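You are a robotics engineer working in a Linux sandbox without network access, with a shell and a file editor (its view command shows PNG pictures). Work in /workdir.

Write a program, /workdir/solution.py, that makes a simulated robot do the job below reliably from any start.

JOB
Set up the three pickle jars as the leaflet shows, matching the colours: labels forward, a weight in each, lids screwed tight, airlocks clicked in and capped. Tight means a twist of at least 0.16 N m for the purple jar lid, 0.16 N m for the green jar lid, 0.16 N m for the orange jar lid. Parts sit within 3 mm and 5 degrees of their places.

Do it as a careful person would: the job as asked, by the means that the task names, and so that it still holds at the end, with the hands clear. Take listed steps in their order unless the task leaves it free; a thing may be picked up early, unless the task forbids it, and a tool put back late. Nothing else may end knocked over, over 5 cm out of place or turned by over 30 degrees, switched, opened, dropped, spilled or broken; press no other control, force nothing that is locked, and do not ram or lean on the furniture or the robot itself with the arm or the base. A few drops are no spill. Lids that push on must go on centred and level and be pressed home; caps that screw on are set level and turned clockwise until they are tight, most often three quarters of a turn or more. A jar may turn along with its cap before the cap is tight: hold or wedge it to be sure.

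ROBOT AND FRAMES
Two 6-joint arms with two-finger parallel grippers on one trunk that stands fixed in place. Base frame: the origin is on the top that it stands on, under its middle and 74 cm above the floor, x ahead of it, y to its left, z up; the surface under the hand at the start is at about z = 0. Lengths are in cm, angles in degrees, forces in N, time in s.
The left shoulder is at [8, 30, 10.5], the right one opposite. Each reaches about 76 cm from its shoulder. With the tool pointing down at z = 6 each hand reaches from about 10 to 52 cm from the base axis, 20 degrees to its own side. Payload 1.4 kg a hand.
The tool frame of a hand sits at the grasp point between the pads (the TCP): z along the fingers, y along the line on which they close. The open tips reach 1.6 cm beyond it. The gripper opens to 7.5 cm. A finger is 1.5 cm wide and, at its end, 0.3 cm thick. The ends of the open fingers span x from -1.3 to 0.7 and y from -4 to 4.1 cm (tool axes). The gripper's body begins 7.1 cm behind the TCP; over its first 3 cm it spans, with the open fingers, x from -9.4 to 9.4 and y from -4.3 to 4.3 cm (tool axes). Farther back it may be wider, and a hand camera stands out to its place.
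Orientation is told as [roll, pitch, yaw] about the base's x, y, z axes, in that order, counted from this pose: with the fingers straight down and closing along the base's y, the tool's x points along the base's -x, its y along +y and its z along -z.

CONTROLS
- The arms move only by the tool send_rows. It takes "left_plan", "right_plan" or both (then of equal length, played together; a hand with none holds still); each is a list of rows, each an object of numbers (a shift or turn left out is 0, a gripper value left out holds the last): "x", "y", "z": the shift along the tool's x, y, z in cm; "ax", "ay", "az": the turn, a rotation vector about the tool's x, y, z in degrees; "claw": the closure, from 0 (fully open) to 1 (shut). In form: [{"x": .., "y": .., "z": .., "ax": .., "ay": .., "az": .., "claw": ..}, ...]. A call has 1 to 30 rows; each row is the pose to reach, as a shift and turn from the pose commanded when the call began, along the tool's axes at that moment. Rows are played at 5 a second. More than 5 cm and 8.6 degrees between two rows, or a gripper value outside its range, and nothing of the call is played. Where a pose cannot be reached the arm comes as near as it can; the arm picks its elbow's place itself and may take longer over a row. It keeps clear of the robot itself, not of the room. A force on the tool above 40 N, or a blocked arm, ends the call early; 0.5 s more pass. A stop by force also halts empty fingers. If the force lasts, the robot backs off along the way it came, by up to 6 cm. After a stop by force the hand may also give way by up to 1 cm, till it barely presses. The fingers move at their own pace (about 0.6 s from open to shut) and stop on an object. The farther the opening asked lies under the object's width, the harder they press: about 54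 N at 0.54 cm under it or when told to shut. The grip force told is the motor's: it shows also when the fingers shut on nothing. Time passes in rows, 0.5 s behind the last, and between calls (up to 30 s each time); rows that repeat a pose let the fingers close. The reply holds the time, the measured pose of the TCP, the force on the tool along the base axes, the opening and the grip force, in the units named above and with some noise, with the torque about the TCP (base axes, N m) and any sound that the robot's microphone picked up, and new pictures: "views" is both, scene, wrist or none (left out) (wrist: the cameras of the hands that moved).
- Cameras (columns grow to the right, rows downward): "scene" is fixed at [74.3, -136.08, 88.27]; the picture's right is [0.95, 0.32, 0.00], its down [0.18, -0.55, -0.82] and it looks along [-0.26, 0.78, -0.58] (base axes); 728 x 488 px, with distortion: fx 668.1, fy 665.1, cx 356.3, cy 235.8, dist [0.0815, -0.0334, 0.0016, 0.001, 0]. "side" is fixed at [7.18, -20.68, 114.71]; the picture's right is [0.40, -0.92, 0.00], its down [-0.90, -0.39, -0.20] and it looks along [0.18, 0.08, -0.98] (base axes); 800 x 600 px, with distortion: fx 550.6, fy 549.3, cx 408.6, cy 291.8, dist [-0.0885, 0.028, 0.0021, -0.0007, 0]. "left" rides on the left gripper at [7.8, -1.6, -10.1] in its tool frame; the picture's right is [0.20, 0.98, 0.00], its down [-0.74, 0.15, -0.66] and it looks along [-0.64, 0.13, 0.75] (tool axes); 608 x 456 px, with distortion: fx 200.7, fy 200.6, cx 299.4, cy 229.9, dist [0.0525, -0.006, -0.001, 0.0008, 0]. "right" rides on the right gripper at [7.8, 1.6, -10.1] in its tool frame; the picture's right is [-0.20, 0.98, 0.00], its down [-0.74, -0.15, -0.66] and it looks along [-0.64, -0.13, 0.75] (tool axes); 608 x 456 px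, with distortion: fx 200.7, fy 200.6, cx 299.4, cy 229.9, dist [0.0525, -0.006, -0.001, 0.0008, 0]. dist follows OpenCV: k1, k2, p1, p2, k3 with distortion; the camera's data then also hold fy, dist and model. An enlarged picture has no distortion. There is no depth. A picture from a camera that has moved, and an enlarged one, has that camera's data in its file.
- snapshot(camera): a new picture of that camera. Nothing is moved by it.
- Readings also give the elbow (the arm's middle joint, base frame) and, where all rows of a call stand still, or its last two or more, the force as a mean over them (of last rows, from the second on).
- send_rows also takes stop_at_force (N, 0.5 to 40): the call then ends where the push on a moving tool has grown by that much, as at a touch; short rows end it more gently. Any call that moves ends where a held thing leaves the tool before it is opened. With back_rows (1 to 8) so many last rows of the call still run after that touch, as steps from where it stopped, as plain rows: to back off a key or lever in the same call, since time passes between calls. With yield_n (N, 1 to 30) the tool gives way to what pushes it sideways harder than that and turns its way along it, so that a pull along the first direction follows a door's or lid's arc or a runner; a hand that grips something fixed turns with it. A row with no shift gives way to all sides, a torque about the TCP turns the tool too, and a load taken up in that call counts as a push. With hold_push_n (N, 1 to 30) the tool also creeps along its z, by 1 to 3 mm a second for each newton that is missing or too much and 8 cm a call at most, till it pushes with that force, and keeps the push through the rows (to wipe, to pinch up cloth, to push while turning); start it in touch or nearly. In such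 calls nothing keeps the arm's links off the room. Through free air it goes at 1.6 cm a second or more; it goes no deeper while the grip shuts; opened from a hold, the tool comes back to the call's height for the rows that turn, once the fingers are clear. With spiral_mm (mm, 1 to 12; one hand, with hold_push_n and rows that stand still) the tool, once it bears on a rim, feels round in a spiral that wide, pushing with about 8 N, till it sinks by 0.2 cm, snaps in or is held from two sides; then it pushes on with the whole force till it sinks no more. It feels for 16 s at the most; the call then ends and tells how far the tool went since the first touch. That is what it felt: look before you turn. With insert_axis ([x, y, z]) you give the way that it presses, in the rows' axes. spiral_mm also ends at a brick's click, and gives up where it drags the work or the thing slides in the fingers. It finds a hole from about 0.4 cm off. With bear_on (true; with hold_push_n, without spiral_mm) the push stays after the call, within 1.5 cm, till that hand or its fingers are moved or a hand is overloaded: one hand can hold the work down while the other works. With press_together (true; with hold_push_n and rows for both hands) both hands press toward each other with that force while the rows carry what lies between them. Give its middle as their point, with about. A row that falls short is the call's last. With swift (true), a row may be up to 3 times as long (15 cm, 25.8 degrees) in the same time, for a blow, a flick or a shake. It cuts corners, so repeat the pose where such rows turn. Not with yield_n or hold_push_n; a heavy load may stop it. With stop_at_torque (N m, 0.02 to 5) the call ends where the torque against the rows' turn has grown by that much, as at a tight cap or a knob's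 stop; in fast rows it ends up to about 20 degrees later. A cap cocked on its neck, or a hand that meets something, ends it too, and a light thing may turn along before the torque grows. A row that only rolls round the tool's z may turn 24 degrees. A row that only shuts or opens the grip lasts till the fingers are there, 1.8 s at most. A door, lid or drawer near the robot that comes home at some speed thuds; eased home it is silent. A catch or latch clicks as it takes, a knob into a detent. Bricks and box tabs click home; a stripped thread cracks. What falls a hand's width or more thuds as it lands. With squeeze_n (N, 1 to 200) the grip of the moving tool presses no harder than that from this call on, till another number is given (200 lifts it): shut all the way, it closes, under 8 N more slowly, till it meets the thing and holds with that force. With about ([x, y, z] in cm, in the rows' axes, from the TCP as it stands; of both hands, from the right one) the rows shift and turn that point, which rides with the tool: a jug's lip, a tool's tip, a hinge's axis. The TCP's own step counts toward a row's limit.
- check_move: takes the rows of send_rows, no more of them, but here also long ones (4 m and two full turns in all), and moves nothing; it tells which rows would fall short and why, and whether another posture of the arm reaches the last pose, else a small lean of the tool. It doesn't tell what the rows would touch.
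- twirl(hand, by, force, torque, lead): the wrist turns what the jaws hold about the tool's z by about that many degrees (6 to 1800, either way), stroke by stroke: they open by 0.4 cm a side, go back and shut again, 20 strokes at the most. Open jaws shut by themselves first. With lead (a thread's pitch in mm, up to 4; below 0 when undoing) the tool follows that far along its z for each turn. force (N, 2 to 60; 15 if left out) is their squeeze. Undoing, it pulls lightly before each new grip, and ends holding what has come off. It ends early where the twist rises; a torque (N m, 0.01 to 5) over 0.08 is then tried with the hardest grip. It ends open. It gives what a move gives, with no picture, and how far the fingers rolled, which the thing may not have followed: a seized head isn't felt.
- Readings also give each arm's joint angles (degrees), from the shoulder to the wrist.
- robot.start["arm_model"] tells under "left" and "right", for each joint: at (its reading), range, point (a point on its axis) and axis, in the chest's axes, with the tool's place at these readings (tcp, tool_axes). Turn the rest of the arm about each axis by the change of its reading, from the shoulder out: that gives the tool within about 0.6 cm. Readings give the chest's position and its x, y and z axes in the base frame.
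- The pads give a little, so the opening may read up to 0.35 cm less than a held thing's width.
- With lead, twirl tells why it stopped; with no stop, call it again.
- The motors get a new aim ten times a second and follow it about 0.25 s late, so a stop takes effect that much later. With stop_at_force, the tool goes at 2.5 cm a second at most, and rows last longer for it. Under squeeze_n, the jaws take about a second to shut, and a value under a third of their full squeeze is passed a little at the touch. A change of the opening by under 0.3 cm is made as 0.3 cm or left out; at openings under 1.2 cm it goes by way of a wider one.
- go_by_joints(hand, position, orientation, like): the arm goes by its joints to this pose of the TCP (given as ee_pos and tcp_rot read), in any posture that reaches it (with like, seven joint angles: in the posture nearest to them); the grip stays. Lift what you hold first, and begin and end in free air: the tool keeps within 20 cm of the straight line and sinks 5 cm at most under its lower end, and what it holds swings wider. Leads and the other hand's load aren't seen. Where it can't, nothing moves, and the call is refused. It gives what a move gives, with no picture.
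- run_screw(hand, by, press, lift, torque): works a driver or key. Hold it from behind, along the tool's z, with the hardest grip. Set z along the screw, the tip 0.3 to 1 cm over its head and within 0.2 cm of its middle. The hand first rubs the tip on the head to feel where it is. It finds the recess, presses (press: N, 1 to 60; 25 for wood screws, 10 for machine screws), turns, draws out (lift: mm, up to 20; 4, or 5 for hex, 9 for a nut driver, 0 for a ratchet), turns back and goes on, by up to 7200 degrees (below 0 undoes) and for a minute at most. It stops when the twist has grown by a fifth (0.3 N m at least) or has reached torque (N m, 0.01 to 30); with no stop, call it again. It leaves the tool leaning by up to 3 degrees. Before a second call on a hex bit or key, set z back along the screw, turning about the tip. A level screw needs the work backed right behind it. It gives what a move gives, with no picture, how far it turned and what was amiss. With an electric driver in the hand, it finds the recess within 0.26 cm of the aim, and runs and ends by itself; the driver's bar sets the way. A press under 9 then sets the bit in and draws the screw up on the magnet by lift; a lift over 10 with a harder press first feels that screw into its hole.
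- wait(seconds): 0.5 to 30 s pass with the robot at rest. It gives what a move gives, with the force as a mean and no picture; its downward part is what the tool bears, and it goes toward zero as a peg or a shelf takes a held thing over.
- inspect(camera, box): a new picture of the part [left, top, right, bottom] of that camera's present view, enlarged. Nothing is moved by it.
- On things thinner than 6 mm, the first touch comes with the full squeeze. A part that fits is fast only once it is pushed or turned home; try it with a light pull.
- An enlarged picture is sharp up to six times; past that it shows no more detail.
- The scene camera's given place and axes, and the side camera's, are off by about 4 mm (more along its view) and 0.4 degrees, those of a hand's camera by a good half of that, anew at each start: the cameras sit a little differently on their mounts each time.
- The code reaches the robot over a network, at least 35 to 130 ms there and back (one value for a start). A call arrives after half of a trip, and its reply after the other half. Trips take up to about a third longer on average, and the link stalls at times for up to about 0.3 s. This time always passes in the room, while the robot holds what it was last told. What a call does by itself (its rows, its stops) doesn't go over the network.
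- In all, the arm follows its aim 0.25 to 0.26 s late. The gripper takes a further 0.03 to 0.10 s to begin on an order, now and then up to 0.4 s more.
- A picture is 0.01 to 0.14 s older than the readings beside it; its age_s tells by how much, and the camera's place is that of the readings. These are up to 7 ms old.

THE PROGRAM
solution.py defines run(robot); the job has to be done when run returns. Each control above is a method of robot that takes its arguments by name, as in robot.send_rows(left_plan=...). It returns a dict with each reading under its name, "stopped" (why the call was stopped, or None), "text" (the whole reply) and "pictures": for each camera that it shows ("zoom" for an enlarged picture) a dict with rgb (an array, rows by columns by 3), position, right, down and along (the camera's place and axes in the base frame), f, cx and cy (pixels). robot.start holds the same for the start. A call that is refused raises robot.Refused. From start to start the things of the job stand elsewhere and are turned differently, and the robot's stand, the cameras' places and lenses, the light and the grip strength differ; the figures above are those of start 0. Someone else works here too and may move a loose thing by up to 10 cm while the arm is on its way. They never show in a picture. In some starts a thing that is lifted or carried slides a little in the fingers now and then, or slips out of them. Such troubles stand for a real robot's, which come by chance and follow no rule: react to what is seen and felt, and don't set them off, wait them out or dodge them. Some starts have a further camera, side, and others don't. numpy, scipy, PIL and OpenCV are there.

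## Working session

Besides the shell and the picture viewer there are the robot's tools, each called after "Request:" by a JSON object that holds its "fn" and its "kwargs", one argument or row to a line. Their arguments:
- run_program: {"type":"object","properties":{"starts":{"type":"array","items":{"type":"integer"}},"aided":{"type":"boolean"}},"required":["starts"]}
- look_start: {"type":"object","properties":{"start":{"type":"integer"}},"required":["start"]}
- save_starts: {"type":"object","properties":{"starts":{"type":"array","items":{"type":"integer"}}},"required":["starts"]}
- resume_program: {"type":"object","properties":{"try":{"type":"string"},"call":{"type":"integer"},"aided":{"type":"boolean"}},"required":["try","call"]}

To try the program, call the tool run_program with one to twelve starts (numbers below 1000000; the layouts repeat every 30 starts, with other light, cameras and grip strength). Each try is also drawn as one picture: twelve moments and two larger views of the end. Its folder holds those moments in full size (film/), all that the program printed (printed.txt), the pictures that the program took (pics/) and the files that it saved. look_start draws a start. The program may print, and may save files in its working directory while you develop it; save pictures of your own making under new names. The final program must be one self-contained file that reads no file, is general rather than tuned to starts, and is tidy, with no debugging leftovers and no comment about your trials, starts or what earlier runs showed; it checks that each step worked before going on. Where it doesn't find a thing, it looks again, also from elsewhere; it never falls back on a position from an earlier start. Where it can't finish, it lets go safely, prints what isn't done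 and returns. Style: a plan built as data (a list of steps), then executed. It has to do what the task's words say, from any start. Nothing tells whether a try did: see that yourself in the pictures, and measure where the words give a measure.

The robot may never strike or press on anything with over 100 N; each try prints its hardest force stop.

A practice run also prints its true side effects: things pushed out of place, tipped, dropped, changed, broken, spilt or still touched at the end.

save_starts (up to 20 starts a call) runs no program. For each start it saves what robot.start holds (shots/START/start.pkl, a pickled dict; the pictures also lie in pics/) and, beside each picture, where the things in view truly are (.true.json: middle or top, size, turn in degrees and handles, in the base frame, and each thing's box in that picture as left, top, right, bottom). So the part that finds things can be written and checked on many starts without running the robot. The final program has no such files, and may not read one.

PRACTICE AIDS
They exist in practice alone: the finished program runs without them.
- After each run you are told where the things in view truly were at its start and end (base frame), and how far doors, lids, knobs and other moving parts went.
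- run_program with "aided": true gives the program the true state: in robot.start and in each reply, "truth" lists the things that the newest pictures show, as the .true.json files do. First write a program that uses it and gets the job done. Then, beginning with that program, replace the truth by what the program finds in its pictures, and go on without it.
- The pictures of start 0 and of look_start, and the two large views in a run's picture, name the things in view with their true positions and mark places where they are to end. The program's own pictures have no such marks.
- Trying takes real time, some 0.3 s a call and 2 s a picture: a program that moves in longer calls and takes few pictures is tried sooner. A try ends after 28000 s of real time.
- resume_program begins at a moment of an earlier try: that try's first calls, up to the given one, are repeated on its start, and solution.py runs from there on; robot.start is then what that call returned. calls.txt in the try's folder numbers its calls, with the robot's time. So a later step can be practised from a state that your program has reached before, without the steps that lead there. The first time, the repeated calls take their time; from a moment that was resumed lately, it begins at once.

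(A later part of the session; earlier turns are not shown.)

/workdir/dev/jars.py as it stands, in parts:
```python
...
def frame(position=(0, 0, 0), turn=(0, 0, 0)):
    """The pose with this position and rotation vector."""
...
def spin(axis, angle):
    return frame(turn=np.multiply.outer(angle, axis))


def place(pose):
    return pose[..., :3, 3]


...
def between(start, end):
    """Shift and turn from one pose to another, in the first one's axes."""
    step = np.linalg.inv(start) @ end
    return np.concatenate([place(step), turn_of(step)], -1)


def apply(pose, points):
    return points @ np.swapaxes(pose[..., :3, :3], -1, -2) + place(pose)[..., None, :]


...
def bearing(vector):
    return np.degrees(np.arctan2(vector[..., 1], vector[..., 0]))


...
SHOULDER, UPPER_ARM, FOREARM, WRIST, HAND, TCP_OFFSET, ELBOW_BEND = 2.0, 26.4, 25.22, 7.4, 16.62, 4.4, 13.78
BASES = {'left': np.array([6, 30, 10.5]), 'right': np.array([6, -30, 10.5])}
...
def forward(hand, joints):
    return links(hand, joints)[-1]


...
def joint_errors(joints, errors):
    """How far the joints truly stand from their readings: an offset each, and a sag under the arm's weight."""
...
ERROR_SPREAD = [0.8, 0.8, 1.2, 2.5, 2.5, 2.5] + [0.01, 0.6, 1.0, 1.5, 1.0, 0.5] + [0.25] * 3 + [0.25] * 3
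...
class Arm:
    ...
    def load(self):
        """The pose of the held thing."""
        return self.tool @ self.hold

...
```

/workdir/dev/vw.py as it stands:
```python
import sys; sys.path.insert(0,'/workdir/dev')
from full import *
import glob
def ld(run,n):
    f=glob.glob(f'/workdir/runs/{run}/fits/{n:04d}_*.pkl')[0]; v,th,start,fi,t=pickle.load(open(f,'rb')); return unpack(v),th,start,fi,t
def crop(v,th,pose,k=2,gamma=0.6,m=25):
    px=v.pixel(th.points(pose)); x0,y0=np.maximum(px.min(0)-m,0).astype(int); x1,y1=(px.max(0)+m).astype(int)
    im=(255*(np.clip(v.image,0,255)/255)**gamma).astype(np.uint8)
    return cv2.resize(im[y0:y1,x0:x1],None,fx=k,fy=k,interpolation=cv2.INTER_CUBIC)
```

```bash
cd /workdir && cat src/k_job.py dev/full.py dev/harness.py dev/errdata.py
```

```text
# ---------------------------------------------------------------- the job

# How each part is set on its seat: how high over it the hand stops, the push that follows, and how high it then rests.
SETTING = {'jar': (0.5, 3, 0), 'weight': (0.4, 1.5, 0), 'lid': (1.1, 3, 0.8), 'airlock': (0.25, 0, 0.15), 'cap': (0.15, 3, 0)}
TWIST = 0.3  # N m; well over the 0.16 that count as tight
THREAD = 700  # about how far a lid turns from resting on its thread to tight
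ATTEMPTS = 8


class Job(Handler):
    def entries(self, thing, colour):
        """The poses from which a part goes into its seat."""
        return likenesses(thing, moved(self.seat(thing.kind, colour), (thing.shape.entry + 0.5) * Z))

    def order(self):
        """The pockets, beginning with the one that the others would stand in front of."""
        return sorted(COLOURS, key=lambda colour: -min(norm(place(self.seat('jar', colour)) - base) for base in BASES.values()))

    def in_its_turn(self, thing, colour):
        """The other things as they will stand when a part's turn comes."""
        turns = list(itertools.product(PARTS, self.order()))
        before = turns[:turns.index((thing.kind, colour))]
        return ([Thing(kind, pocket, self.seat(kind, pocket), pocket) for kind, pocket in before]
                + [other for other in self.besides(thing) if (other.kind, other.colour) not in before
                   and other.kind not in PARTS[:PARTS.index(thing.kind)]])

    def lay_out(self):
        """Fetch the parts that would be hard to reach once the jars stand in the rack."""
        for thing in sorted((thing for thing in self.things if thing.kind in PARTS and thing.loose),
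                            key=lambda thing: min(norm(thing.middle - base) for base in BASES.values())):
            colour = thing.colour or self.order()[-1]
            solids = self.among(self.in_its_turn(thing, colour))
            if taking_cost(thing, solids) < 5:
                continue
            rests = self.rests(thing, self.besides(thing))
            parking = {arm: grasp_costs(arm, thing, rests.reshape(-1, 4, 4), solids[arm]) for arm in solids}
            ending = {arm: grasp_costs(arm, thing, self.entries(thing, colour), solids[arm]) for arm in solids}
            self.shift(thing, rests.reshape(-1, 4, 4), onward_costs(thing, rests, parking, ending))

    def aim(self, arm, kind, colour):
        """A seat as the arm has to aim at it from here."""
        rack = self.sight_rack(arm)
        seat = self.seat(kind, colour) if rack is None else rack @ frame([self.pockets[colour], 0, SHAPES[kind].seat])
        if kind in ('airlock', 'cap'):
            lid = self.measure(arm, self.fitted('lid', colour), 0.4)
            if lid is not None:
                seat[:3, 3] = place(lid) + (SHAPES[kind].seat - SHAPES['lid'].seat) * Z
        return seat

    def put_in(self, kind, colour):
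        """Set a part on its seat, unless it is there."""
        if self.fitted(kind, colour):
            return
        parts = [thing for thing in self.find(kind) if thing.loose and thing.colour in (None, colour)]
        thing = min(parts, key=lambda thing: taking_cost(thing, self.among(self.besides(thing))))
        arm = self.bring(thing, self.entries(thing, colour)).arm
        entry = self.carry(arm, self.entries(thing, colour), 1.5)
        for tolerance in (0.15, 0.06):
            seat = self.aim(arm, kind, colour)
            seat = swung(seat, bearing(entry[:3, 0]) - bearing(self.seat(kind, colour)[:3, 0]))
            self.lower(arm, seat, thing.shape.entry + 0.6, tolerance)
            self.measure_held(arm)
        height, push, rest = SETTING[kind]
        self.lower(arm, seat, thing.shape.entry + 0.6, 0.08)
        snaps = arm.snaps
        self.lower(arm, seat, height, 0.2)
        if push:
            arm.press(push)
        self.let_go(arm)
        thing.pose, thing.pocket, thing.clicked = moved(self.seat(kind, colour), rest * Z), colour, arm.snaps > snaps
        self.confirm(arm, thing, moved(seat, rest * Z))

    def confirm(self, arm, thing, expected):
        """Check that a part that has been let go stands at its place."""
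        seen = self.measure(arm, thing, 0.5)
        if seen is None:
            self.lose(thing)
        off = place(seen) - place(expected)
        if norm(off[:2]) > 0.45 or abs(off[2]) > 0.6 or lean(seen) > 7:
            thing.pose, thing.pocket = seen, None
            raise Trouble(f'the {thing} does not sit right')

    def seat_jar(self, colour):
        self.put_in('jar', colour)
        jar = self.fitted('jar', colour)
        jar.labels = 0.3 * jar.labels / max(np.abs(jar.labels).max(), 1)
        if self.read_label(jar):
            jar.pocket = None
            raise Trouble(f'the label of the {jar} is not in front')

    def reach_over(self, thing, choices, extras, opening):
        """Go over a fitted part with the easiest of some tool poses. Returns the arm, that pose, and where the part is seen."""
        solids = self.among(self.besides(thing))
        costs = {arm: extras + hardship(arm, choices, opening, solids[arm]) + 3 * (not arm.calibrated) for arm in solids}
        arm = min(costs, key=lambda arm: costs[arm].min())
        if not np.isfinite(costs[arm].min()):
            raise Trouble(f'the {thing} is out of reach')
        tool = choices[costs[arm].argmin()]
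        self.engage(arm)
        arm.set_opening(opening)
        self.travel(arm, moved(tool, 3 * Z))
        seen = self.measure(arm, thing, 0.5)
        if seen is None:
            arm.shunned.append(tool)
            self.lose(thing)
        return arm, tool, seen

    def stroke(self, arm, lid, point):
        """The tool poses of the longest clockwise turn about a point on the lid."""
        azimuths = bearing(point - BASES[arm.hand]) + np.arange(60, -61, -5)
        strokes = []
        for tilt in (20, 25, 15, 30, 35, 40, 45):
            tools = frame(point) @ facing(azimuths, tilt) @ frame(-Z)
            easy = hardship(arm, tools, FULLY_OPEN, self.solids(arm, self.besides(lid))) < 3
            strokes += [tools[list(run)] for fine, run in itertools.groupby(range(len(tools)), easy.__getitem__) if fine]
        longest = max(strokes, key=lambda tools: min(len(tools), 19), default=())
        if len(longest) < 5:
            raise Trouble(f'there is no room to turn the {lid}')
        return longest

    def screw_lid(self, colour):
        """Turn the lid stroke by stroke until it resists twice at the start of a stroke."""
        self.put_in('lid', colour)
        lid = self.fitted('lid', colour)
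        azimuths, tilts = grid(AZIMUTHS, (20, 30, 40)).T
        grip = lid.shape.grip_z * Z
        arm, _, seen = self.reach_over(lid, frame(place(lid.pose) + grip) @ facing(azimuths, tilts) @ frame(-Z), tilts / 20, FULLY_OPEN)
        point, first, stops = place(seen) + grip, lid.turned, 0
        tools = self.stroke(arm, lid, point)
        self.travel(arm, moved(tools[0], 3 * Z))
        while stops < 2:
            if lid.turned > first + 2 * THREAD:
                raise Trouble(f'the {lid} does not get tight')
            sunk = SETTING['lid'][2] * (min(lid.turned, THREAD) - min(first, THREAD)) / THREAD
            arm.settle(moved(tools[0], -sunk * Z), 0.15)
            if not arm.grip(lid, 30):
                raise Trouble(f'the fingers did not close on the {lid}')
            start = arm.tool
            turns = turned(start, np.outer(-5 * np.arange(1, len(tools)), Z), point)
            stopped = arm.follow(turns, stop_at_torque=TWIST, **arm.pushing(3))
            angle = norm(between(start, arm.tool)[3:])
            lid.turned += angle
            stops = stops + 1 if stopped and angle < 20 else 0
            arm.set_opening(7.2)
            if stops < 2:
                arm.follow(np.array([*turns[:int(angle / 5)][::-1], start]))
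        arm.withdraw(RISE['lid'] * Z)
        lid.pose = self.seat('lid', colour)
        self.confirm(arm, lid, self.aim(arm, 'lid', colour))

    def click_airlock(self, colour):
        """Set the airlock into its grommet, take it anew from above and press it home."""
        self.put_in('airlock', colour)
        airlock = self.fitted('airlock', colour)
        if airlock.clicked:
            return
        azimuths, tilts = grid(AZIMUTHS, (10, 20, 30, 40)).T
        choices = frame(place(airlock.pose) + 5.6 * Z) @ facing(azimuths, tilts) @ frame(-Z)
        arm, tool, seen = self.reach_over(airlock, choices, np.abs(tilts - 15) / 15, OPENING['airlock'])
        arm.settle(moved(tool, place(seen @ frame(5.6 * Z)) - place(airlock.pose) - 5.6 * Z), 0.1)
        if not arm.grip(airlock, 200):
            raise Trouble(f'the fingers did not close on the {airlock}')
        snaps = arm.snaps
        arm.bear_down(32)
        airlock.clicked = arm.snaps > snaps
        arm.set_opening(OPENING['airlock'])
        arm.withdraw(3 * Z)
        if not airlock.clicked:
            raise Trouble(f'the {airlock} has not clicked')
        airlock.pose = self.seat('airlock', colour)

    def put_stand_back(self):
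        if self.stand_place is not None:
            stand, = self.find('stand')
            self.shift(stand, swung(self.stand_place, np.zeros(1)))

    def clear_hands(self):
        for arm in self.arms.values():
            self.park(arm)

    def plan(self):
        """The steps of the job, each as what it is to do and a call that does it."""
        per_jar = [('stand the {} jar in its pocket, label forward', self.seat_jar),
                   ('put a weight in the {} jar', functools.partial(self.put_in, 'weight')),
                   ('screw the {} lid on', self.screw_lid),
                   ('click the {} airlock in', self.click_airlock),
                   ('cap the {} airlock', functools.partial(self.put_in, 'cap'))]
        return [('bring the parts within reach', self.lay_out),
                *((text.format(colour), functools.partial(action, colour)) for text, action in per_jar for colour in self.order()),
                ('put the airlock stand back', self.put_stand_back),
                ('take the hands away', self.clear_hands)]

    def attempt(self, action):
        """Do a step, anew after any trouble. Returns the last trouble if it stays undone."""
        trouble = None
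        for _ in range(ATTEMPTS):
            try:
                if trouble:
                    self.recover()
                if self.pockets and (trouble or self.missing()):
                    self.search()
                return action()
            except (Trouble, self.robot.Refused) as error:
                trouble = error
        return trouble

    def execute(self, steps):
        """Do the steps in their order. True if all are done."""
        for index, (_, action) in enumerate(steps):
            trouble = self.attempt(action)
            if trouble:
                self.give_up()
                print(f'Stopped, because {trouble}. Not done:', *(text for text, _ in steps[index:]), sep='\n- ')
                return False
        return True

    def give_up(self):
        for action in (self.recover, self.clear_hands):
            with contextlib.suppress(Trouble, self.robot.Refused):
                action()


def run(robot):
    job = Job(robot)
    if job.execute([('find the rack; so the jars are not set up', job.survey)]) and job.execute(job.plan()):
        print('The three jars are set up.')
"""Runs the built program with logging; the truth (aided) is used for the log only."""
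from harness import *
import jars
from jars import *
def pack(view):
    v=View.__new__(View); v.__dict__.update(view.__dict__)
    v.image=cv2.imencode('.png',np.clip(view.image,0,255).round().astype(np.uint8))[1]; return v
def unpack(v):
    v.image=cv2.imdecode(v.image,1).astype(np.float32); return v
def instrument(P):
    os.makedirs('fits',exist_ok=True); rec=[]; of=jars.fit
    def fit(view,thing,*a,**k):
        f=of(view,thing,*a,**k); rec.append((view,thing,f,a)); return f
    jars.fit=fit
    def note(tag,view,thing,f,start,ok,extra=''):
        t=P.true(thing) if thing.kind in NAMES_KINDS else None
        mid=place(f.pose)+f.pose[:3,2]*{'jar':4.7,'weight':1.225}.get(thing.kind,thing.shape.middle)
        P.say(f'  {tag}',thing,'ok' if ok else 'NO','q %.2f vis %.2f'%(f.quality,f.in_sight),np.array(f.by_piece) if tag=='identify' else '','moved',between(start,f.pose).round(1),'at',mid,'lean %.1f'%lean(f.pose),*(['err',mid-t['centre'],'tilt',t['tilt'],'yaw',t['yaw'],'%.0f'%bearing(f.pose[:3,2 if thing.kind=='airlock' else 0])] if t else []),extra)
        im=dbg.draw(view,thing,start,k=1,col=(255,0,0)); im=dbg.draw(view,thing,f.pose,im,k=1)
        fn=f'fits/{P.n:04d}_{tag}_{thing.kind}'; Image.fromarray(im).save(fn+'.jpg',quality=85)
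        pickle.dump((pack(view),thing,start,f,t),open(fn+'.pkl','wb'))
    def wrap(cls,name,getthing):
        f0=getattr(cls,name)
        def g(s,*a,**k):
            rec.clear(); th=getthing(s,*a); start=None if th is None else (a[0].load if name=='measure_held' else th.pose).copy()
            r=f0(s,*a,**k)
            if name=='identify':
                for kind in a[3]:
                    c=[x for x in rec if x[1].kind==kind]
                    if c:
                        b=best_of(x[2] for x in c); view,thing,_,aa=next(x for x in c if x[2] is b); thing=Thing(kind,thing.colour,b.pose)
                        note(name,view,thing,b,aa[0],r[0] is not None and r[0].kind==kind,'merit %.2f'%r[1])
            elif rec:
                b=best_of(x[2] for x in rec); note(name,rec[0][0],th,b,start,r is not None and r is not False,getattr(a[0],'name',getattr(a[0],'hand',''))+(f' labels {np.round(th.labels,1)}' if th.kind=='jar' else ''))
            return r
        setattr(cls,name,g)
    wrap(Job,'measure',lambda s,eye,th,*a:th); wrap(Job,'measure_held',lambda s,arm:arm.held); wrap(Job,'sight_rack',lambda s,arm:s.find('rack')[0]); wrap(Job,'identify',lambda s,*a:None)
    trace(P,Job,['survey','search','lay_out','pick','put_down','drag','clear_for','seat_jar','put_in','screw_lid','click_airlock','put_stand_back','calibrate','recover','set_aside','lose','clear_hands'])
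    oa=Job.attempt
    def attempt(s,action):
        def act():
            try: return action()
            except (Trouble,P.Refused) as e: P.troubles.append(f'{P.n}: {e}'); raise
        s.step=getattr(s,'step',-2)+1; checkpoint(P,s,f'{s.step:02d}_{P.n}') if s.step>=0 else None
        P.say('cpu %.0f'%time.process_time()); return oa(s,act)
    Job.attempt=attempt; P.troubles=[]
    os_=Job.search
    def search(s):
        os_(s)
        for th in s.things:
            c=[t for t in P.all if NAMES.get(t['name'])==(th.kind,th.colour)]
            if c and th.kind!='leaflet':
                t=min(c,key=lambda t:norm(np.array(t['centre'])-th.middle)); e=norm((th.middle-t['centre'])[:2])
                if e>1.6: P.say('BAD',th,th.middle,t); P.troubles.append(f'{P.n}: BAD {th} {e:.1f}')
    Job.search=search
NAMES_KINDS=(*PARTS,'stand')
def finish(P):
    print('calls',P.n,'t',P.last_t,'cpu %.0f'%time.process_time(),*P.troubles,sep=' | ')
def run(robot,no_side=False):
    if no_side: robot.start['pictures'].pop('side',None)
    P=Proxy(robot); instrument(P); oi=Job.__init__
    def init(s,r): oi(s,r); P.B=s
    Job.__init__=init
    try: jars.run(P)
    finally: finish(P)
def resume(robot,path,upto=None):
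    P,B,_=restore(robot,path); instrument(P); k=B.step; B.step-=1
    try: B.execute(B.plan()[k:upto])
    finally: finish(P)
import sys, os, time, pickle, numpy as np, cv2
sys.path.insert(0,'/workdir/dev')
import jars as J, dbg
from PIL import Image
np.set_printoptions(precision=2,suppress=True,linewidth=220)
cv2.setNumThreads(1)
NAMES={'jar of cabbage':('jar','purple'),'jar of beans':('jar','green'),'jar of carrots':('jar','orange'),'pickle weight':('weight',None),'airlock cap':('cap',None),'leaflet':('leaflet',None),'airlock stand':('stand',None)}
for c in J.COLOURS: NAMES[c+' jar lid']=('lid',c); NAMES[c+' airlock']=('airlock',c)
def from_truth(t):
    k,c=NAMES[t['name']]; x,y,z=t['centre']
    if k=='airlock':
        T=J.frame([x,y,z],t['yaw']*J.Z)@J.spin(J.Y,t['tilt'])@J.spin(J.Z,180)@J.frame(-3.35*J.Z)
    else: T=J.frame([x,y,t['foot_top_z'][0]],t['yaw']*J.Z)
    return J.Thing(k,c,T)
class Proxy:
    def __init__(s,robot,n=0):
        s.robot=robot; s.start=robot.start; s.Refused=robot.Refused; s.n=n; s.truth=robot.start.get('truth') or []; s.log=open('log.txt','a'); s.last=None; s.last_t=0; s.B=None; s.all=list(s.truth)
    def say(s,*a):
        print(f'[{s.n}]',*a,file=s.log,flush=True)
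    def __getattr__(s,name):
        f=getattr(s.robot,name)
        def call(**kw):
            r=f(**kw); s.n+=1; s.last=r; s.last_t=r.get('t',s.last_t)
            if r.get('pictures') and r.get('truth'): s.watch(r['truth'])
            if r.get('pictures') and r.get('truth'): s.truth=r['truth']; s.all=s.truth+[t for t in s.all if not any(u['name']==t['name'] and (np.linalg.norm(np.subtract(u['centre'],t['centre']))<1 or t['name'] not in('pickle weight','airlock cap')) for u in s.truth)]
            extra=[l for l in r['text'].split('\n') if l and not l.startswith(('t:','left_','right_','chest','right joints allow','left joints allow','truth'))]
            if name not in('snapshot','inspect'):
                h='left' if 'left_plan' in kw or kw.get('hand')=='left' else 'right'
                o={k:(v if not k.endswith('plan') else len(v)) for k,v in kw.items()}
                s.say(name,o,'t',r.get('t'),'pos',r.get(h+'_ee_pos'),'F',r.get(h+'_mean force') or r.get(h+'_contact_force'),'T',r.get(h+'_ft_torque'),'w',r.get(h+'_grip_width'),r.get(h+'_finger_force'),*(['STOP',r['stopped']] if r['stopped'] else []),*extra)
            return r
        return call
    def watch(s,truth):
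        for t in truth:
            c=[u for u in s.all if u['name']==t['name']]
            if not c or 'centre' not in t: continue
            u=min(c,key=lambda u:np.linalg.norm(np.subtract(u['centre'],t['centre'])))
            d=np.linalg.norm(np.subtract(u['centre'],t['centre']))
            held=[a.held for a in getattr(s.B,'arms',{}).values() if a.held]
            if (d>0.05 or abs(u.get('tilt',0)-t.get('tilt',0))>1 or abs(J.wrapped(u['yaw']-t['yaw']))>2) and not any(NAMES.get(t['name'])==(h.kind,h.colour) and np.linalg.norm(h.middle[:2]-t['centre'][:2])<3 for h in held):
                s.say('   ~',t['name'],u['centre'],'->',t['centre'],'yaw',u['yaw'],t['yaw'],'tilt',t.get('tilt'))
    def true(s,thing):
        c=[t for t in s.truth if NAMES.get(t['name'])==(thing.kind,thing.colour)]
        if not c: return None
        return min(c,key=lambda t:np.linalg.norm(np.array(t['centre'])-thing.middle))
def hook(P,save_views=True):
    of=J.fit
    os.makedirs('fits',exist_ok=True); cnt=[0]
    def fit(view,thing,start,freedom,reaches=(20,10,5,3)):
        f=of(view,thing,start,freedom,reaches)
        t=P.true(thing); cnt[0]+=1
        mid=J.place(f.pose)+f.pose[:3,2]*{'jar':4.7,'weight':1.225}.get(thing.kind,thing.shape.middle)
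        P.say('  fit',thing,'q %.2f'%f.quality,'vis %.2f'%f.in_sight,'moved',J.between(start,f.pose),'at',mid,'lean %.1f'%J.lean(f.pose),*(['err',mid-t['centre'],'tilt',t['tilt'],'yaw',t['yaw'],'%.1f'%J.bearing(f.pose[:3,2 if thing.kind=='airlock' else 0])] if t else []))
        if save_views:
            im=dbg.draw(view,thing,start,k=1,col=(255,0,0)); im=dbg.draw(view,thing,f.pose,im,k=1)
            Image.fromarray(im).save(f'fits/{P.n:04d}_{cnt[0]:03d}_{thing.kind}.jpg',quality=90)
            v=J.View.__new__(J.View); v.__dict__.update(view.__dict__); v.image=np.clip(view.image,0,255).round().astype(np.uint8)
            pickle.dump((v,thing,start,freedom,reaches,t),open(f'fits/{P.n:04d}_{cnt[0]:03d}_{thing.kind}.pkl','wb'))
        return f
    J.fit=fit
def link(B,P):
    B.robot=P
    if P: P.B=B
    for a in [*B.arms.values(),*getattr(B,'cameras',[])]: a.robot=P
def checkpoint(P,B,name,extra=None):
    link(B,None); pickle.dump((P.n,B,extra),open(f'cp_{name}.pkl','wb')); link(B,P)
    P.say('CHECKPOINT',name)
def restore(robot,path):
    n,B,extra=pickle.load(open(path,'rb')); P=Proxy(robot,n); link(B,P)
    return P,B,extra
def trace(P,cls,names):
    for name in names:
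        def wrap(f,name):
            def g(s,*a,**k):
                def short(x):
                    if isinstance(x,J.Thing): return f'{x}@{x.middle}'
                    if isinstance(x,J.Arm): return x.hand
                    if isinstance(x,J.FixedCamera): return x.name
                    if isinstance(x,np.ndarray) and x.shape==(4,4): return str(J.place(x))
                    if isinstance(x,J.Move): return f'Move({x.arm.hand} cost {x.cost:.1f} {"final" if x.final else "via"} to {J.place(x.end)} tilts {180-J.lean(x.tools)})'
                    if isinstance(x,J.Drag): return f'Drag({x.arm.hand} cost {x.cost:.1f} gain {x.gain} tilt {180-J.lean(x.hook):.0f})'
                    if isinstance(x,np.ndarray): return f'arr{x.shape}' if x.size>3 else str(x)
                    if isinstance(x,list): return str([short(y) for y in x])
                    return str(x)
                P.say('==',name,*map(short,a))
                try: return f(s,*a,**k)
                except J.Trouble as e: P.say('!!',name,e); raise
            g.__name__=name
            return g
        setattr(cls,name,wrap(getattr(cls,name),name))
from vw import *
import json,re
RACK={0:(40.3,-23.4,-45),4:(36.7,-19.8,-45),29:(36.7,-19.8,-45)}
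def collect(run):
    d=f'/workdir/runs/{run}'; n,B,_=pickle.load(open(glob.glob(d+'/cp_00*')[0],'rb'))
    calls=[l.split() for l in open(d+'/calls.txt') if l[0].isdigit()]
    pc=[int(c[0]) for c in calls if c[3] in('inspect','snapshot')]
    fs=dict(zip(pc,sorted((f for f in glob.glob(d+'/pics/*.json') if 'true' not in f and '/000_' not in f),key=lambda f:int(f.split('/')[-1].split('_')[0]))))
    out=[]
    for fn in sorted(glob.glob(d+'/fits/*.pkl')):
        c,tag=int(fn.split('/')[-1][:4]),fn.split('/')[-1][5:-4]
        if 'held' in tag or 'stand' in tag: continue
        v,th,s,f,t=pickle.load(open(fn,'rb'))
        if v.depth(place(f.pose))>45 or f.quality<0.5 or f.in_sight<0.6: continue
        j=json.load(open(fs[c])); C=camera_pose(j)
        hand=min(BASES,key=lambda h:0) if False else 'right'
        T=C@np.linalg.inv(B.calibration.mounts[hand]); q=backward(hand,T)
        if q[2]<35: continue
        v=unpack(v)
        if th.kind=='rack':
            g=best_of(fit(v,th,p,freedom(p,place(v.pose),np.eye(3),[0.7]*3,[1.5]*3),(20,10,6,4,3,3)) for p in (s,f.pose,B.calibration.rack()))
            if g.quality>0.55: out.append((c,'rack',q,np.linalg.inv(v.pose)@g.pose,None))
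        elif t and t['tilt'] in(0,90) and 'identify' not in tag or t and th.kind in('lid','weight','cap') and norm(place(f.pose)[:2]-t['centre'][:2])<3.5 and f.quality>0.65:
            p=f.pose; mid=place(p@frame(th.shape.middle*Z))
            g=fit(v,th,p,freedom(p,mid,np.eye(3),[1.]*3,[1,1,0.01 if th.kind in ROUND else 3]),(6,4,3,3))
            if g.quality>0.5 and not (th.kind=='jar' and th.colour=='purple'):
                m=place(g.pose)+g.pose[:3,2]*{'jar':4.7,'weight':1.225}.get(th.kind,th.shape.middle)
                out.append((c,th.kind,q,to_local(v.pose,m),np.array(t['centre'])))
    return B.calibration.mounts['right'],out
if __name__=='__main__':
    D={}
    for r in sys.argv[1:]:
        D[r]=collect(r); print(r,collections.Counter(o[1] for o in D[r][1]))
    pickle.dump(D,open('/workdir/dev/errdata.pkl','wb'))
```

```bash
cd /workdir && cat dev/vw.py dev/lg.py dev/build.sh dev/dbg.py && cat > dev/errfit.py <<'EOF'
from vw import *
from scipy.optimize import least_squares
D=pickle.load(open('/workdir/dev/errdata.pkl','rb'))
RACK={'025_start0':(40.3,-23.4,-45),'025_start4':(36.7,-19.8,-45),'025_start29':(36.7,-19.8,-45)}
def fk(q,p):
    q=q+joint_errors(q,p[:12])
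    a=np.moveaxis(q,-1,0)[...,None]
    L=p[30:34]
    upper=frame(BASES['right']+p[18:21],p[21:24])@frame(turn=a[0]*Z)@frame(SHOULDER*X,a[1]*Y)
    fore=upper@frame((UPPER_ARM+L[0])*Z,(a[2]-ELBOW_BEND)*Y)
    wrist=fore@frame((FOREARM+L[1])*Z,(a[3]+ELBOW_BEND)*Y)
    tool=wrist@frame((WRIST+L[2])*Z,a[4]*X)@spin(Z,a[5][...,0])@frame([TCP_OFFSET,0,HAND+L[3]])
    return tool@frame(p[24:27],p[27:30])
base=np.array(ERROR_SPREAD+[1e-4]*16+[30,30,200])
M={'A':{}, 'base shift':{18:1,19:1,20:1}, 'tcp rot':{27:3,28:3,29:3}, 'tcp shift':{24:1,25:1,26:1},'tcp both':{24:1,25:1,26:1,27:3,28:3,29:3},'len':{30:.5,31:.5,32:.5,33:.5},
 'wide':{i:5 for i in range(12)},'base both':{18:1,19:1,20:1,21:2,22:2,23:2}}
for r,(mount,obs) in D.items():
    R=[o for o in obs if o[1]=='rack']; T=[o for o in obs if o[1]!='rack']
    print(r,len(R),len(T))
    qR=np.array([o[2] for o in R]); PR=np.array([o[3] for o in R])
    qT=np.array([o[2] for o in T]).reshape(-1,6); PT=np.array([o[3] for o in T]).reshape(-1,3); CT=np.array([o[4] for o in T]).reshape(-1,3)
    for name,ex in M.items():
        sd=base.copy()
        for k,v in ex.items(): sd[k]=v
        def res(x,full=False):
            p=x*sd; cam=lambda q:fk(q,p)@frame(p[12:15],p[15:18])@mount
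            rack=frame([p[34],p[35],0],p[36]*Z)
            a=between(rack,cam(qR)@PR); a[:,3:]=np.where(np.abs(a[:,5:])>90,between(rack@spin(Z,180),cam(qR)@PR)[:,3:],a[:,3:])
            b=(apply(cam(qT),PT[:,None])[:,0]-CT) if len(T) else np.zeros((0,3))
            if full: return a,b,p
            return np.r_[(a/[.15,.15,.15,.6,.4,.4]).ravel(),(b/.15).ravel(),x]
        x0=np.zeros(37); P0=forward('right',qR[0])@mount@PR[0]; x0[34:36]=place(P0)[:2]/30; x0[36]=bearing(P0[:3,0])/200
        s=least_squares(res,x0,loss='soft_l1'); a,b,p=res(s.x,True)
        q=np.vstack([qR,qT]); d=place(fk(q,p))-place(forward('right',q))
        print(f' {name:10s} cost {s.cost:6.1f} rack',np.median(np.abs(a),0),'thing',np.median(np.abs(b),0) if len(b) else '','off',p[:6].round(1),'sag',p[7:12].round(1),'cam',p[12:15].round(2),'ex',p[[k for k in ex if k>17]],'rk',p[34:].round(1),'tcp',d.mean(0),d.std(0))
EOF
cd dev && OMP_NUM_THREADS=1 python errfit.py
```

```text
import sys; sys.path.insert(0,'/workdir/dev')
from full import *
import glob
def ld(run,n):
    f=glob.glob(f'/workdir/runs/{run}/fits/{n:04d}_*.pkl')[0]; v,th,start,fi,t=pickle.load(open(f,'rb')); return unpack(v),th,start,fi,t
def crop(v,th,pose,k=2,gamma=0.6,m=25):
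    px=v.pixel(th.points(pose)); x0,y0=np.maximum(px.min(0)-m,0).astype(int); x1,y1=(px.max(0)+m).astype(int)
    im=(255*(np.clip(v.image,0,255)/255)**gamma).astype(np.uint8)
    return cv2.resize(im[y0:y1,x0:x1],None,fx=k,fy=k,interpolation=cv2.INTER_CUBIC)
import sys,re,glob
run,a,b=sys.argv[1],int(sys.argv[2]),int(sys.argv[3]); pat=sys.argv[4] if len(sys.argv)>4 else '.'; w=int(sys.argv[5]) if len(sys.argv)>5 else 170
for l in open(glob.glob(f'/workdir/runs/{run}*/log.txt')[0] if '_' not in run else f'/workdir/runs/{run}/log.txt'):
    m=re.match(r'\[(\d+)\]',l)
    if not m or not a<=int(m[1])<=b or 'BAD' in l and 'BAD' not in pat or not re.search(pat,l): continue
    l=re.sub(r"'name': |'size': [^]]*], |stops so far.*|'insert_axis': [^]]*],?|send_rows |, 'stop_at_force': 9.0| T \[[^]]*\]| t \d+\.\d|[{}',]",'',l.rstrip())
    l=re.sub(r"right_plan: ",'R',l).replace('left_plan: ','L'); l=re.sub(r'\[ +','[',l); l=re.sub(r' +\]',']',l); l=re.sub(' +',' ',l); l=re.sub(r'(?<=\d)\.(?=[ \]])','',l).replace('-0 ','0 ').replace('-0]','0]').replace('measure_held','held').replace('measure ','m ')
    print(l[:w])
#!/bin/bash
cd /workdir/src; cat [a-z]_*.py > /workdir/dev/jars.py
import numpy as np, cv2
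import jars as J
def draw(view,thing,pose,im=None,k=1.5,col=(0,0,255)):
    if im is None: im=cv2.resize(np.clip(view.image,0,255).astype(np.uint8),None,fx=k,fy=k,interpolation=cv2.INTER_CUBIC)
    pts,*_=J.outline(view,thing.shape,pose)
    for p in view.pixel(pts): cv2.circle(im,tuple(int(round(c*16)) for c in (p+0.5)*k-0.5),14,col,-1,cv2.LINE_AA,4)
    return im
def tile(ims,cols):
    h=max(i.shape[0] for i in ims); w=max(i.shape[1] for i in ims)
    out=np.zeros((h*((len(ims)+cols-1)//cols),w*cols,3),np.uint8)
    for k,i in enumerate(ims): out[k//cols*h:k//cols*h+i.shape[0],k%cols*w:k%cols*w+i.shape[1]]=i
    return out
025_start0 16 75
 A          cost  180.6 rack [0.08 0.03 0.14 0.3  0.22 0.28] thing [0.06 0.12 0.05] off [-0.2 -0.8  1.3 -1.4 -0.2  1.6] sag [ 0.6 -1.7  0.3  0.9 -0.4] cam [-0.2   0.31 -0.55] ex [] rk [ 40.3 -23.3 135.1] tcp [-0.02 -0.09  0.07] [0.09 0.15 0.22]
 base shift cost  156.1 rack [0.09 0.05 0.12 0.2  0.29 0.27] thing [0.04 0.08 0.05] off [ 0.1 -0.3  0.5 -1.6 -0.2  1.8] sag [ 0.3 -1.   0.5  0.5 -0.3] cam [-0.17  0.31 -0.45] ex [-0.46 -0.29 -0.01] rk [ 40.3 -23.3 135.3] tcp [-0.15 -0.1   0.14] [0.13 0.18 0.22]
 tcp rot    cost  179.9 rack [0.08 0.03 0.14 0.28 0.25 0.28] thing [0.05 0.12 0.05] off [-0.2 -0.8  1.2 -1.4 -0.2  1.8] sag [ 0.5 -1.6  0.4  1.  -0.4] cam [-0.19  0.3  -0.54] ex [ 0.36 -0.19 -0.07] rk [ 40.3 -23.3 134.9] tcp [-0.02 -0.1   0.08] [0.09 0.16 0.22]
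 tcp shift  cost  178.5 rack [0.08 0.03 0.14 0.3  0.23 0.28] thing [0.06 0.12 0.05] off [-0.2 -0.7  1.3 -1.4 -0.2  1.5] sag [ 0.6 -1.7  0.3  0.8 -0.3] cam [-0.01  0.02 -0.03] ex [-0.19  0.3  -0.54] rk [ 40.3 -23.3 135.1] tcp [-0.22 -0.03  0.55] [0.29 0.34 0.29]
 tcp both   cost  177.7 rack [0.08 0.03 0.14 0.29 0.26 0.28] thing [0.05 0.13 0.05] off [-0.2 -0.7  1.2 -1.4 -0.2  0.8] sag [ 0.5 -1.6  0.3  0.9 -0.4] cam [-0.01  0.02 -0.03] ex [-0.19  0.36 -0.53  0.36 -0.16  0.87] rk [ 40.3 -23.3 134.9] tcp [-0.22 -0.04  0.55] [0.29 0.34 0.29]
 len        cost  172.7 rack [0.09 0.05 0.15 0.35 0.1  0.27] thing [0.05 0.13 0.06] off [-0.2 -0.3  0.6 -1.3 -0.2  1.5] sag [ 0.4 -1.3  0.4  1.2 -0.4] cam [-0.18  0.32 -0.07] ex [-0.03 -0.23 -0.1  -0.32] rk [ 40.4 -23.3 135.2] tcp [-0.26 -0.05  0.42] [0.2  0.21 0.19]
 wide       cost  176.8 rack [0.07 0.03 0.15 0.25 0.22 0.29] thing [0.06 0.12 0.05] off [-0.2 -0.8  1.3 -1.5 -0.2  1.7] sag [ 0.7 -2.5  0.5  0.8 -1.2] cam [-0.16  0.31 -0.54] ex [] rk [ 40.3 -23.3 134.9] tcp [-0.02 -0.09  0.09] [0.09 0.15 0.23]
 base both  cost  152.1 rack [0.1  0.06 0.1  0.26 0.27 0.29] thing [0.04 0.08 0.05] off [ 0.   0.5  0.4 -1.7 -0.3  1.9] sag [ 0.4 -0.8  0.7  0.9 -0.2] cam [-0.18  0.28 -0.35] ex [-0.52 -0.29  0.1  -0.22 -0.73  0.09] rk [ 40.3 -23.3 135.1] tcp [-0.21 -0.08  0.21] [0.14 0.23 0.23]
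025_start4 8 7
 A          cost   48.9 rack [0.09 0.06 0.14 0.2  0.31 0.17] thing [0.16 0.17 0.08] off [ 0.  -2.5  3.6 -4.8  0.4 -0.3] sag [ 1.6 -0.6  0.1  0.  -0. ] cam [ 0.13  0.17 -0.98] ex [] rk [ 36.9 -20.2 -44.7] tcp [0.37 0.   0.2 ] [0.27 0.09 0.39]
 base shift cost   14.1 rack [0.03 0.04 0.04 0.12 0.15 0.16] thing [0.05 0.1  0.14] off [ 0.4 -0.3 -0.5 -3.6  0.5 -0.1] sag [ 0.3  0.   0.2  0.2 -0.1] cam [-0.15 -0.01 -0.37] ex [-1.95 -0.2  -0.23] rk [ 36.4 -20.  -44.7] tcp [-0.56  0.19  0.63] [0.19 0.41 0.45]
 tcp rot    cost   47.8 rack [0.09 0.05 0.14 0.24 0.24 0.15] thing [0.15 0.18 0.12] off [ 0.  -2.5  3.3 -4.4  0.4  0.4] sag [ 1.5 -0.6  0.4  0.6  0. ] cam [ 0.14  0.13 -0.88] ex [ 0.15 -0.63 -0.72] rk [ 36.9 -20.3 -44.8] tcp [0.29 0.02 0.27] [0.25 0.13 0.37]
 tcp shift  cost   45.7 rack [0.07 0.06 0.14 0.26 0.27 0.18] thing [0.14 0.16 0.07] off [ 0.  -2.4  3.7 -5.   0.4 -0.4] sag [ 1.6 -0.7 -0.1 -0.2 -0. ] cam [ 0.01  0.01 -0.05] ex [ 0.13  0.17 -1.05] rk [ 36.9 -20.2 -44.7] tcp [-0.12  0.11  0.9 ] [0.38 0.43 0.33]
 tcp both   cost   45.0 rack [0.07 0.05 0.14 0.28 0.24 0.17] thing [0.14 0.16 0.11] off [ 0.  -2.4  3.4 -4.6  0.4 -0.1] sag [ 1.5 -0.7  0.2  0.2  0. ] cam [ 0.01  0.01 -0.04] ex [ 0.15  0.16 -0.96  0.15 -0.52 -0.27] rk [ 36.9 -20.2 -44.8] tcp [-0.16  0.1   0.89] [0.35 0.44 0.33]
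 len        cost   28.3 rack [0.14 0.09 0.05 0.13 0.18 0.16] thing [0.17 0.22 0.11] off [ 0.  -0.2 -1.1 -2.9  0.4  0.1] sag [ 0.7 -0.1  0.2  0.1 -0. ] cam [ 0.02  0.17 -0.09] ex [-1.06 -0.51 -0.54 -0.44] rk [ 37.7 -20.  -45.3] tcp [0.2  0.12 0.93] [0.7  0.34 0.39]
 wide       cost   40.1 rack [0.11 0.06 0.13 0.18 0.34 0.14] thing [0.12 0.23 0.08] off [-0.  -2.8  4.1 -5.   0.4 -0.2] sag [ 2.1 -5.2  1.1  0.  -0.5] cam [ 0.1   0.16 -0.97] ex [] rk [ 36.8 -20.3 -44.9] tcp [ 0.26 -0.05  0.22] [0.26 0.07 0.42]
 base both  cost   12.9 rack [0.05 0.03 0.03 0.09 0.12 0.13] thing [0.06 0.08 0.11] off [ 0.   0.5 -0.4 -3.6  0.4  0.1] sag [ 0.4 -0.1  0.2  0.5 -0.1] cam [-0.16 -0.01 -0.26] ex [-1.98 -0.11 -0.26  0.14 -1.    0.19] rk [ 36.4 -20.  -44.9] tcp [-0.65  0.2   0.71] [0.19 0.44 0.43]
025_start29 10 18
 A          cost   68.7 rack [0.12 0.06 0.1  0.34 0.27 0.13] thing [0.17 0.28 0.09] off [ 1.3 -0.4  1.1 -2.   2.  -2. ] sag [ 1.1 -0.1 -0.1 -0.3 -0.1] cam [ 0.56  0.14 -0.87] ex [] rk [ 36.7 -20.  -44.1] tcp [ 0.35  0.05 -0.14] [0.11 0.16 0.18]
 base shift cost   22.6 rack [0.06 0.04 0.04 0.25 0.15 0.12] thing [0.04 0.07 0.06] off [ 0.8  0.1 -0.  -2.   2.3 -1.9] sag [ 0.3 -0.   0.4 -0.2 -0. ] cam [ 0.41  0.04 -0.57] ex [-0.78  0.39 -0.04] rk [ 36.7 -19.9 -44.8] tcp [-0.01  0.26  0.06] [0.16 0.39 0.2 ]
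 tcp rot    cost   67.3 rack [0.12 0.05 0.09 0.32 0.26 0.15] thing [0.17 0.27 0.09] off [ 1.2 -0.3  1.1 -2.   2.  -0.4] sag [ 1.1 -0.1 -0.2 -0.4 -0.1] cam [ 0.58  0.07 -0.88] ex [ 0.59  0.01 -1.4 ] rk [ 36.7 -20.  -44.5] tcp [ 0.35  0.11 -0.14] [0.11 0.17 0.18]
 tcp shift  cost   64.8 rack [0.12 0.05 0.1  0.34 0.29 0.14] thing [0.16 0.29 0.09] off [ 1.3 -0.3  1.3 -2.2  2.  -2. ] sag [ 1.  -0.2 -0.3 -0.5 -0.1] cam [ 0.03  0.01 -0.04] ex [ 0.55  0.14 -0.91] rk [ 36.7 -20.  -44.1] tcp [-0.19  0.07  0.31] [0.31 0.67 0.22]
 tcp both   cost   63.4 rack [0.13 0.05 0.09 0.31 0.28 0.16] thing [0.17 0.27 0.08] off [ 1.2 -0.3  1.3 -2.2  2.  -0.7] sag [ 1.  -0.2 -0.5 -0.7 -0.1] cam [ 0.03  0.01 -0.04] ex [ 0.57  0.09 -0.94  0.64  0.11 -1.08] rk [ 36.7 -20.  -44.5] tcp [-0.19  0.09  0.31] [0.31 0.68 0.22]
 len        cost   61.4 rack [0.09 0.06 0.07 0.46 0.17 0.14] thing [0.14 0.29 0.04] off [ 1.3  0.2  0.3 -2.4  2.  -2. ] sag [ 0.4 -0.3  0.1 -0.3 -0.1] cam [ 0.49  0.11 -0.12] ex [-0.13 -0.61  0.06 -0.86] rk [ 36.7 -20.  -44. ] tcp [0.03 0.   0.48] [0.21 0.35 0.17]
 wide       cost   65.4 rack [0.12 0.06 0.1  0.4  0.25 0.15] thing [0.18 0.27 0.1 ] off [ 1.4 -0.4  1.3 -2.2  2.  -2. ] sag [ 1.3 -0.2 -0.1 -0.4 -0.4] cam [ 0.54  0.12 -0.91] ex [] rk [ 36.7 -20.  -44.1] tcp [ 0.34  0.06 -0.18] [0.11 0.16 0.19]
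 base both  cost   18.7 rack [0.05 0.03 0.04 0.15 0.07 0.15] thing [0.04 0.07 0.02] off [ 0.1  0.8 -0.  -2.1  2.1 -1.6] sag [0.7 0.2 0.7 0.2 0. ] cam [ 0.38  0.02 -0.46] ex [-0.83  0.39  0.07 -0.37 -0.61  0.55] rk [ 36.7 -19.9 -45.1] tcp [-0.08  0.3   0.14] [0.17 0.42 0.17]
025_start7 22 12
 A          cost  137.6 rack [0.11 0.16 0.06 0.25 0.15 0.16] thing [0.03 0.14 0.07] off [-0.5 -0.2  0.6 -0.2 -0.3 -3.7] sag [-0.2  0.2  2.3 -0.2 -1.8] cam [-0.24  0.12  0.3 ] ex [] rk [ 31.9 -25.4 -89.5] tcp [-0.05 -0.31 -0.27] [0.27 0.21 0.08]
 base shift cost  135.4 rack [0.09 0.14 0.07 0.21 0.18 0.16] thing [0.03 0.1  0.07] off [ 0.2 -0.3  0.8 -0.1 -0.3 -3.7] sag [ 0.1  0.1  2.1 -0.2 -2. ] cam [-0.21  0.15  0.15] ex [ 0.41 -0.15 -0.11] rk [ 32.  -25.2 -88.8] tcp [ 0.12 -0.24 -0.39] [0.24 0.29 0.08]
 tcp rot    cost  136.8 rack [0.11 0.17 0.06 0.23 0.17 0.15] thing [0.03 0.14 0.07] off [-0.5 -0.2  0.5 -0.2 -0.2 -1.8] sag [-0.2  0.2  2.4 -0.1 -1.7] cam [-0.23 -0.04  0.32] ex [-0.24 -0.09 -2.11] rk [ 31.9 -25.4 -89.4] tcp [-0.09 -0.25 -0.26] [0.22 0.16 0.08]
 tcp shift  cost  136.5 rack [0.11 0.17 0.05 0.27 0.14 0.16] thing [0.02 0.14 0.07] off [-0.5 -0.1  0.4 -0.  -0.3 -3.7] sag [-0.2  0.2  2.4 -0.  -1.8] cam [-0.01  0.01  0.02] ex [-0.22  0.12  0.36] rk [ 31.9 -25.4 -89.5] tcp [ 0.08 -0.19 -0.41] [0.18 0.32 0.11]
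 tcp both   cost  135.7 rack [0.11 0.18 0.06 0.26 0.17 0.15] thing [0.03 0.15 0.07] off [-0.5 -0.1  0.3  0.  -0.2 -1.5] sag [-0.3  0.2  2.5  0.1 -1.7] cam [-0.01 -0.    0.02] ex [-0.21 -0.04  0.38 -0.25 -0.14 -2.35] rk [ 31.9 -25.4 -89.4] tcp [ 0.08 -0.2  -0.42] [0.19 0.32 0.11]
 len        cost  136.8 rack [0.11 0.17 0.06 0.27 0.13 0.16] thing [0.03 0.14 0.07] off [-0.5 -0.   0.1 -0.  -0.2 -3.7] sag [-0.4  0.2  2.4 -0.1 -1.7] cam [-0.23  0.11  0.06] ex [-0.08 -0.13 -0.01  0.28] rk [ 31.9 -25.4 -89.5] tcp [-0.01 -0.3  -0.47] [0.25 0.25 0.08]
 wide       cost  131.7 rack [0.1  0.14 0.05 0.27 0.22 0.19] thing [0.04 0.13 0.06] off [-0.5 -0.3  0.8 -0.4 -0.3 -3.7] sag [-0.2  0.1  2.1 -0.3 -3.5] cam [-0.25  0.12  0.25] ex [] rk [ 31.9 -25.4 -89.6] tcp [-0.04 -0.32 -0.32] [0.26 0.22 0.08]
 base both  cost  133.9 rack [0.09 0.15 0.06 0.27 0.15 0.16] thing [0.03 0.09 0.06] off [ 0.1 -0.9  1.  -0.3 -0.3 -3.8] sag [ 0.   0.   1.9 -0.7 -2.7] cam [-0.18  0.16  0.07] ex [ 0.46 -0.29 -0.04 -0.23  0.77  0.4 ] rk [ 32.1 -25.2 -88.5] tcp [ 0.22 -0.26 -0.44] [0.23 0.34 0.08]
```

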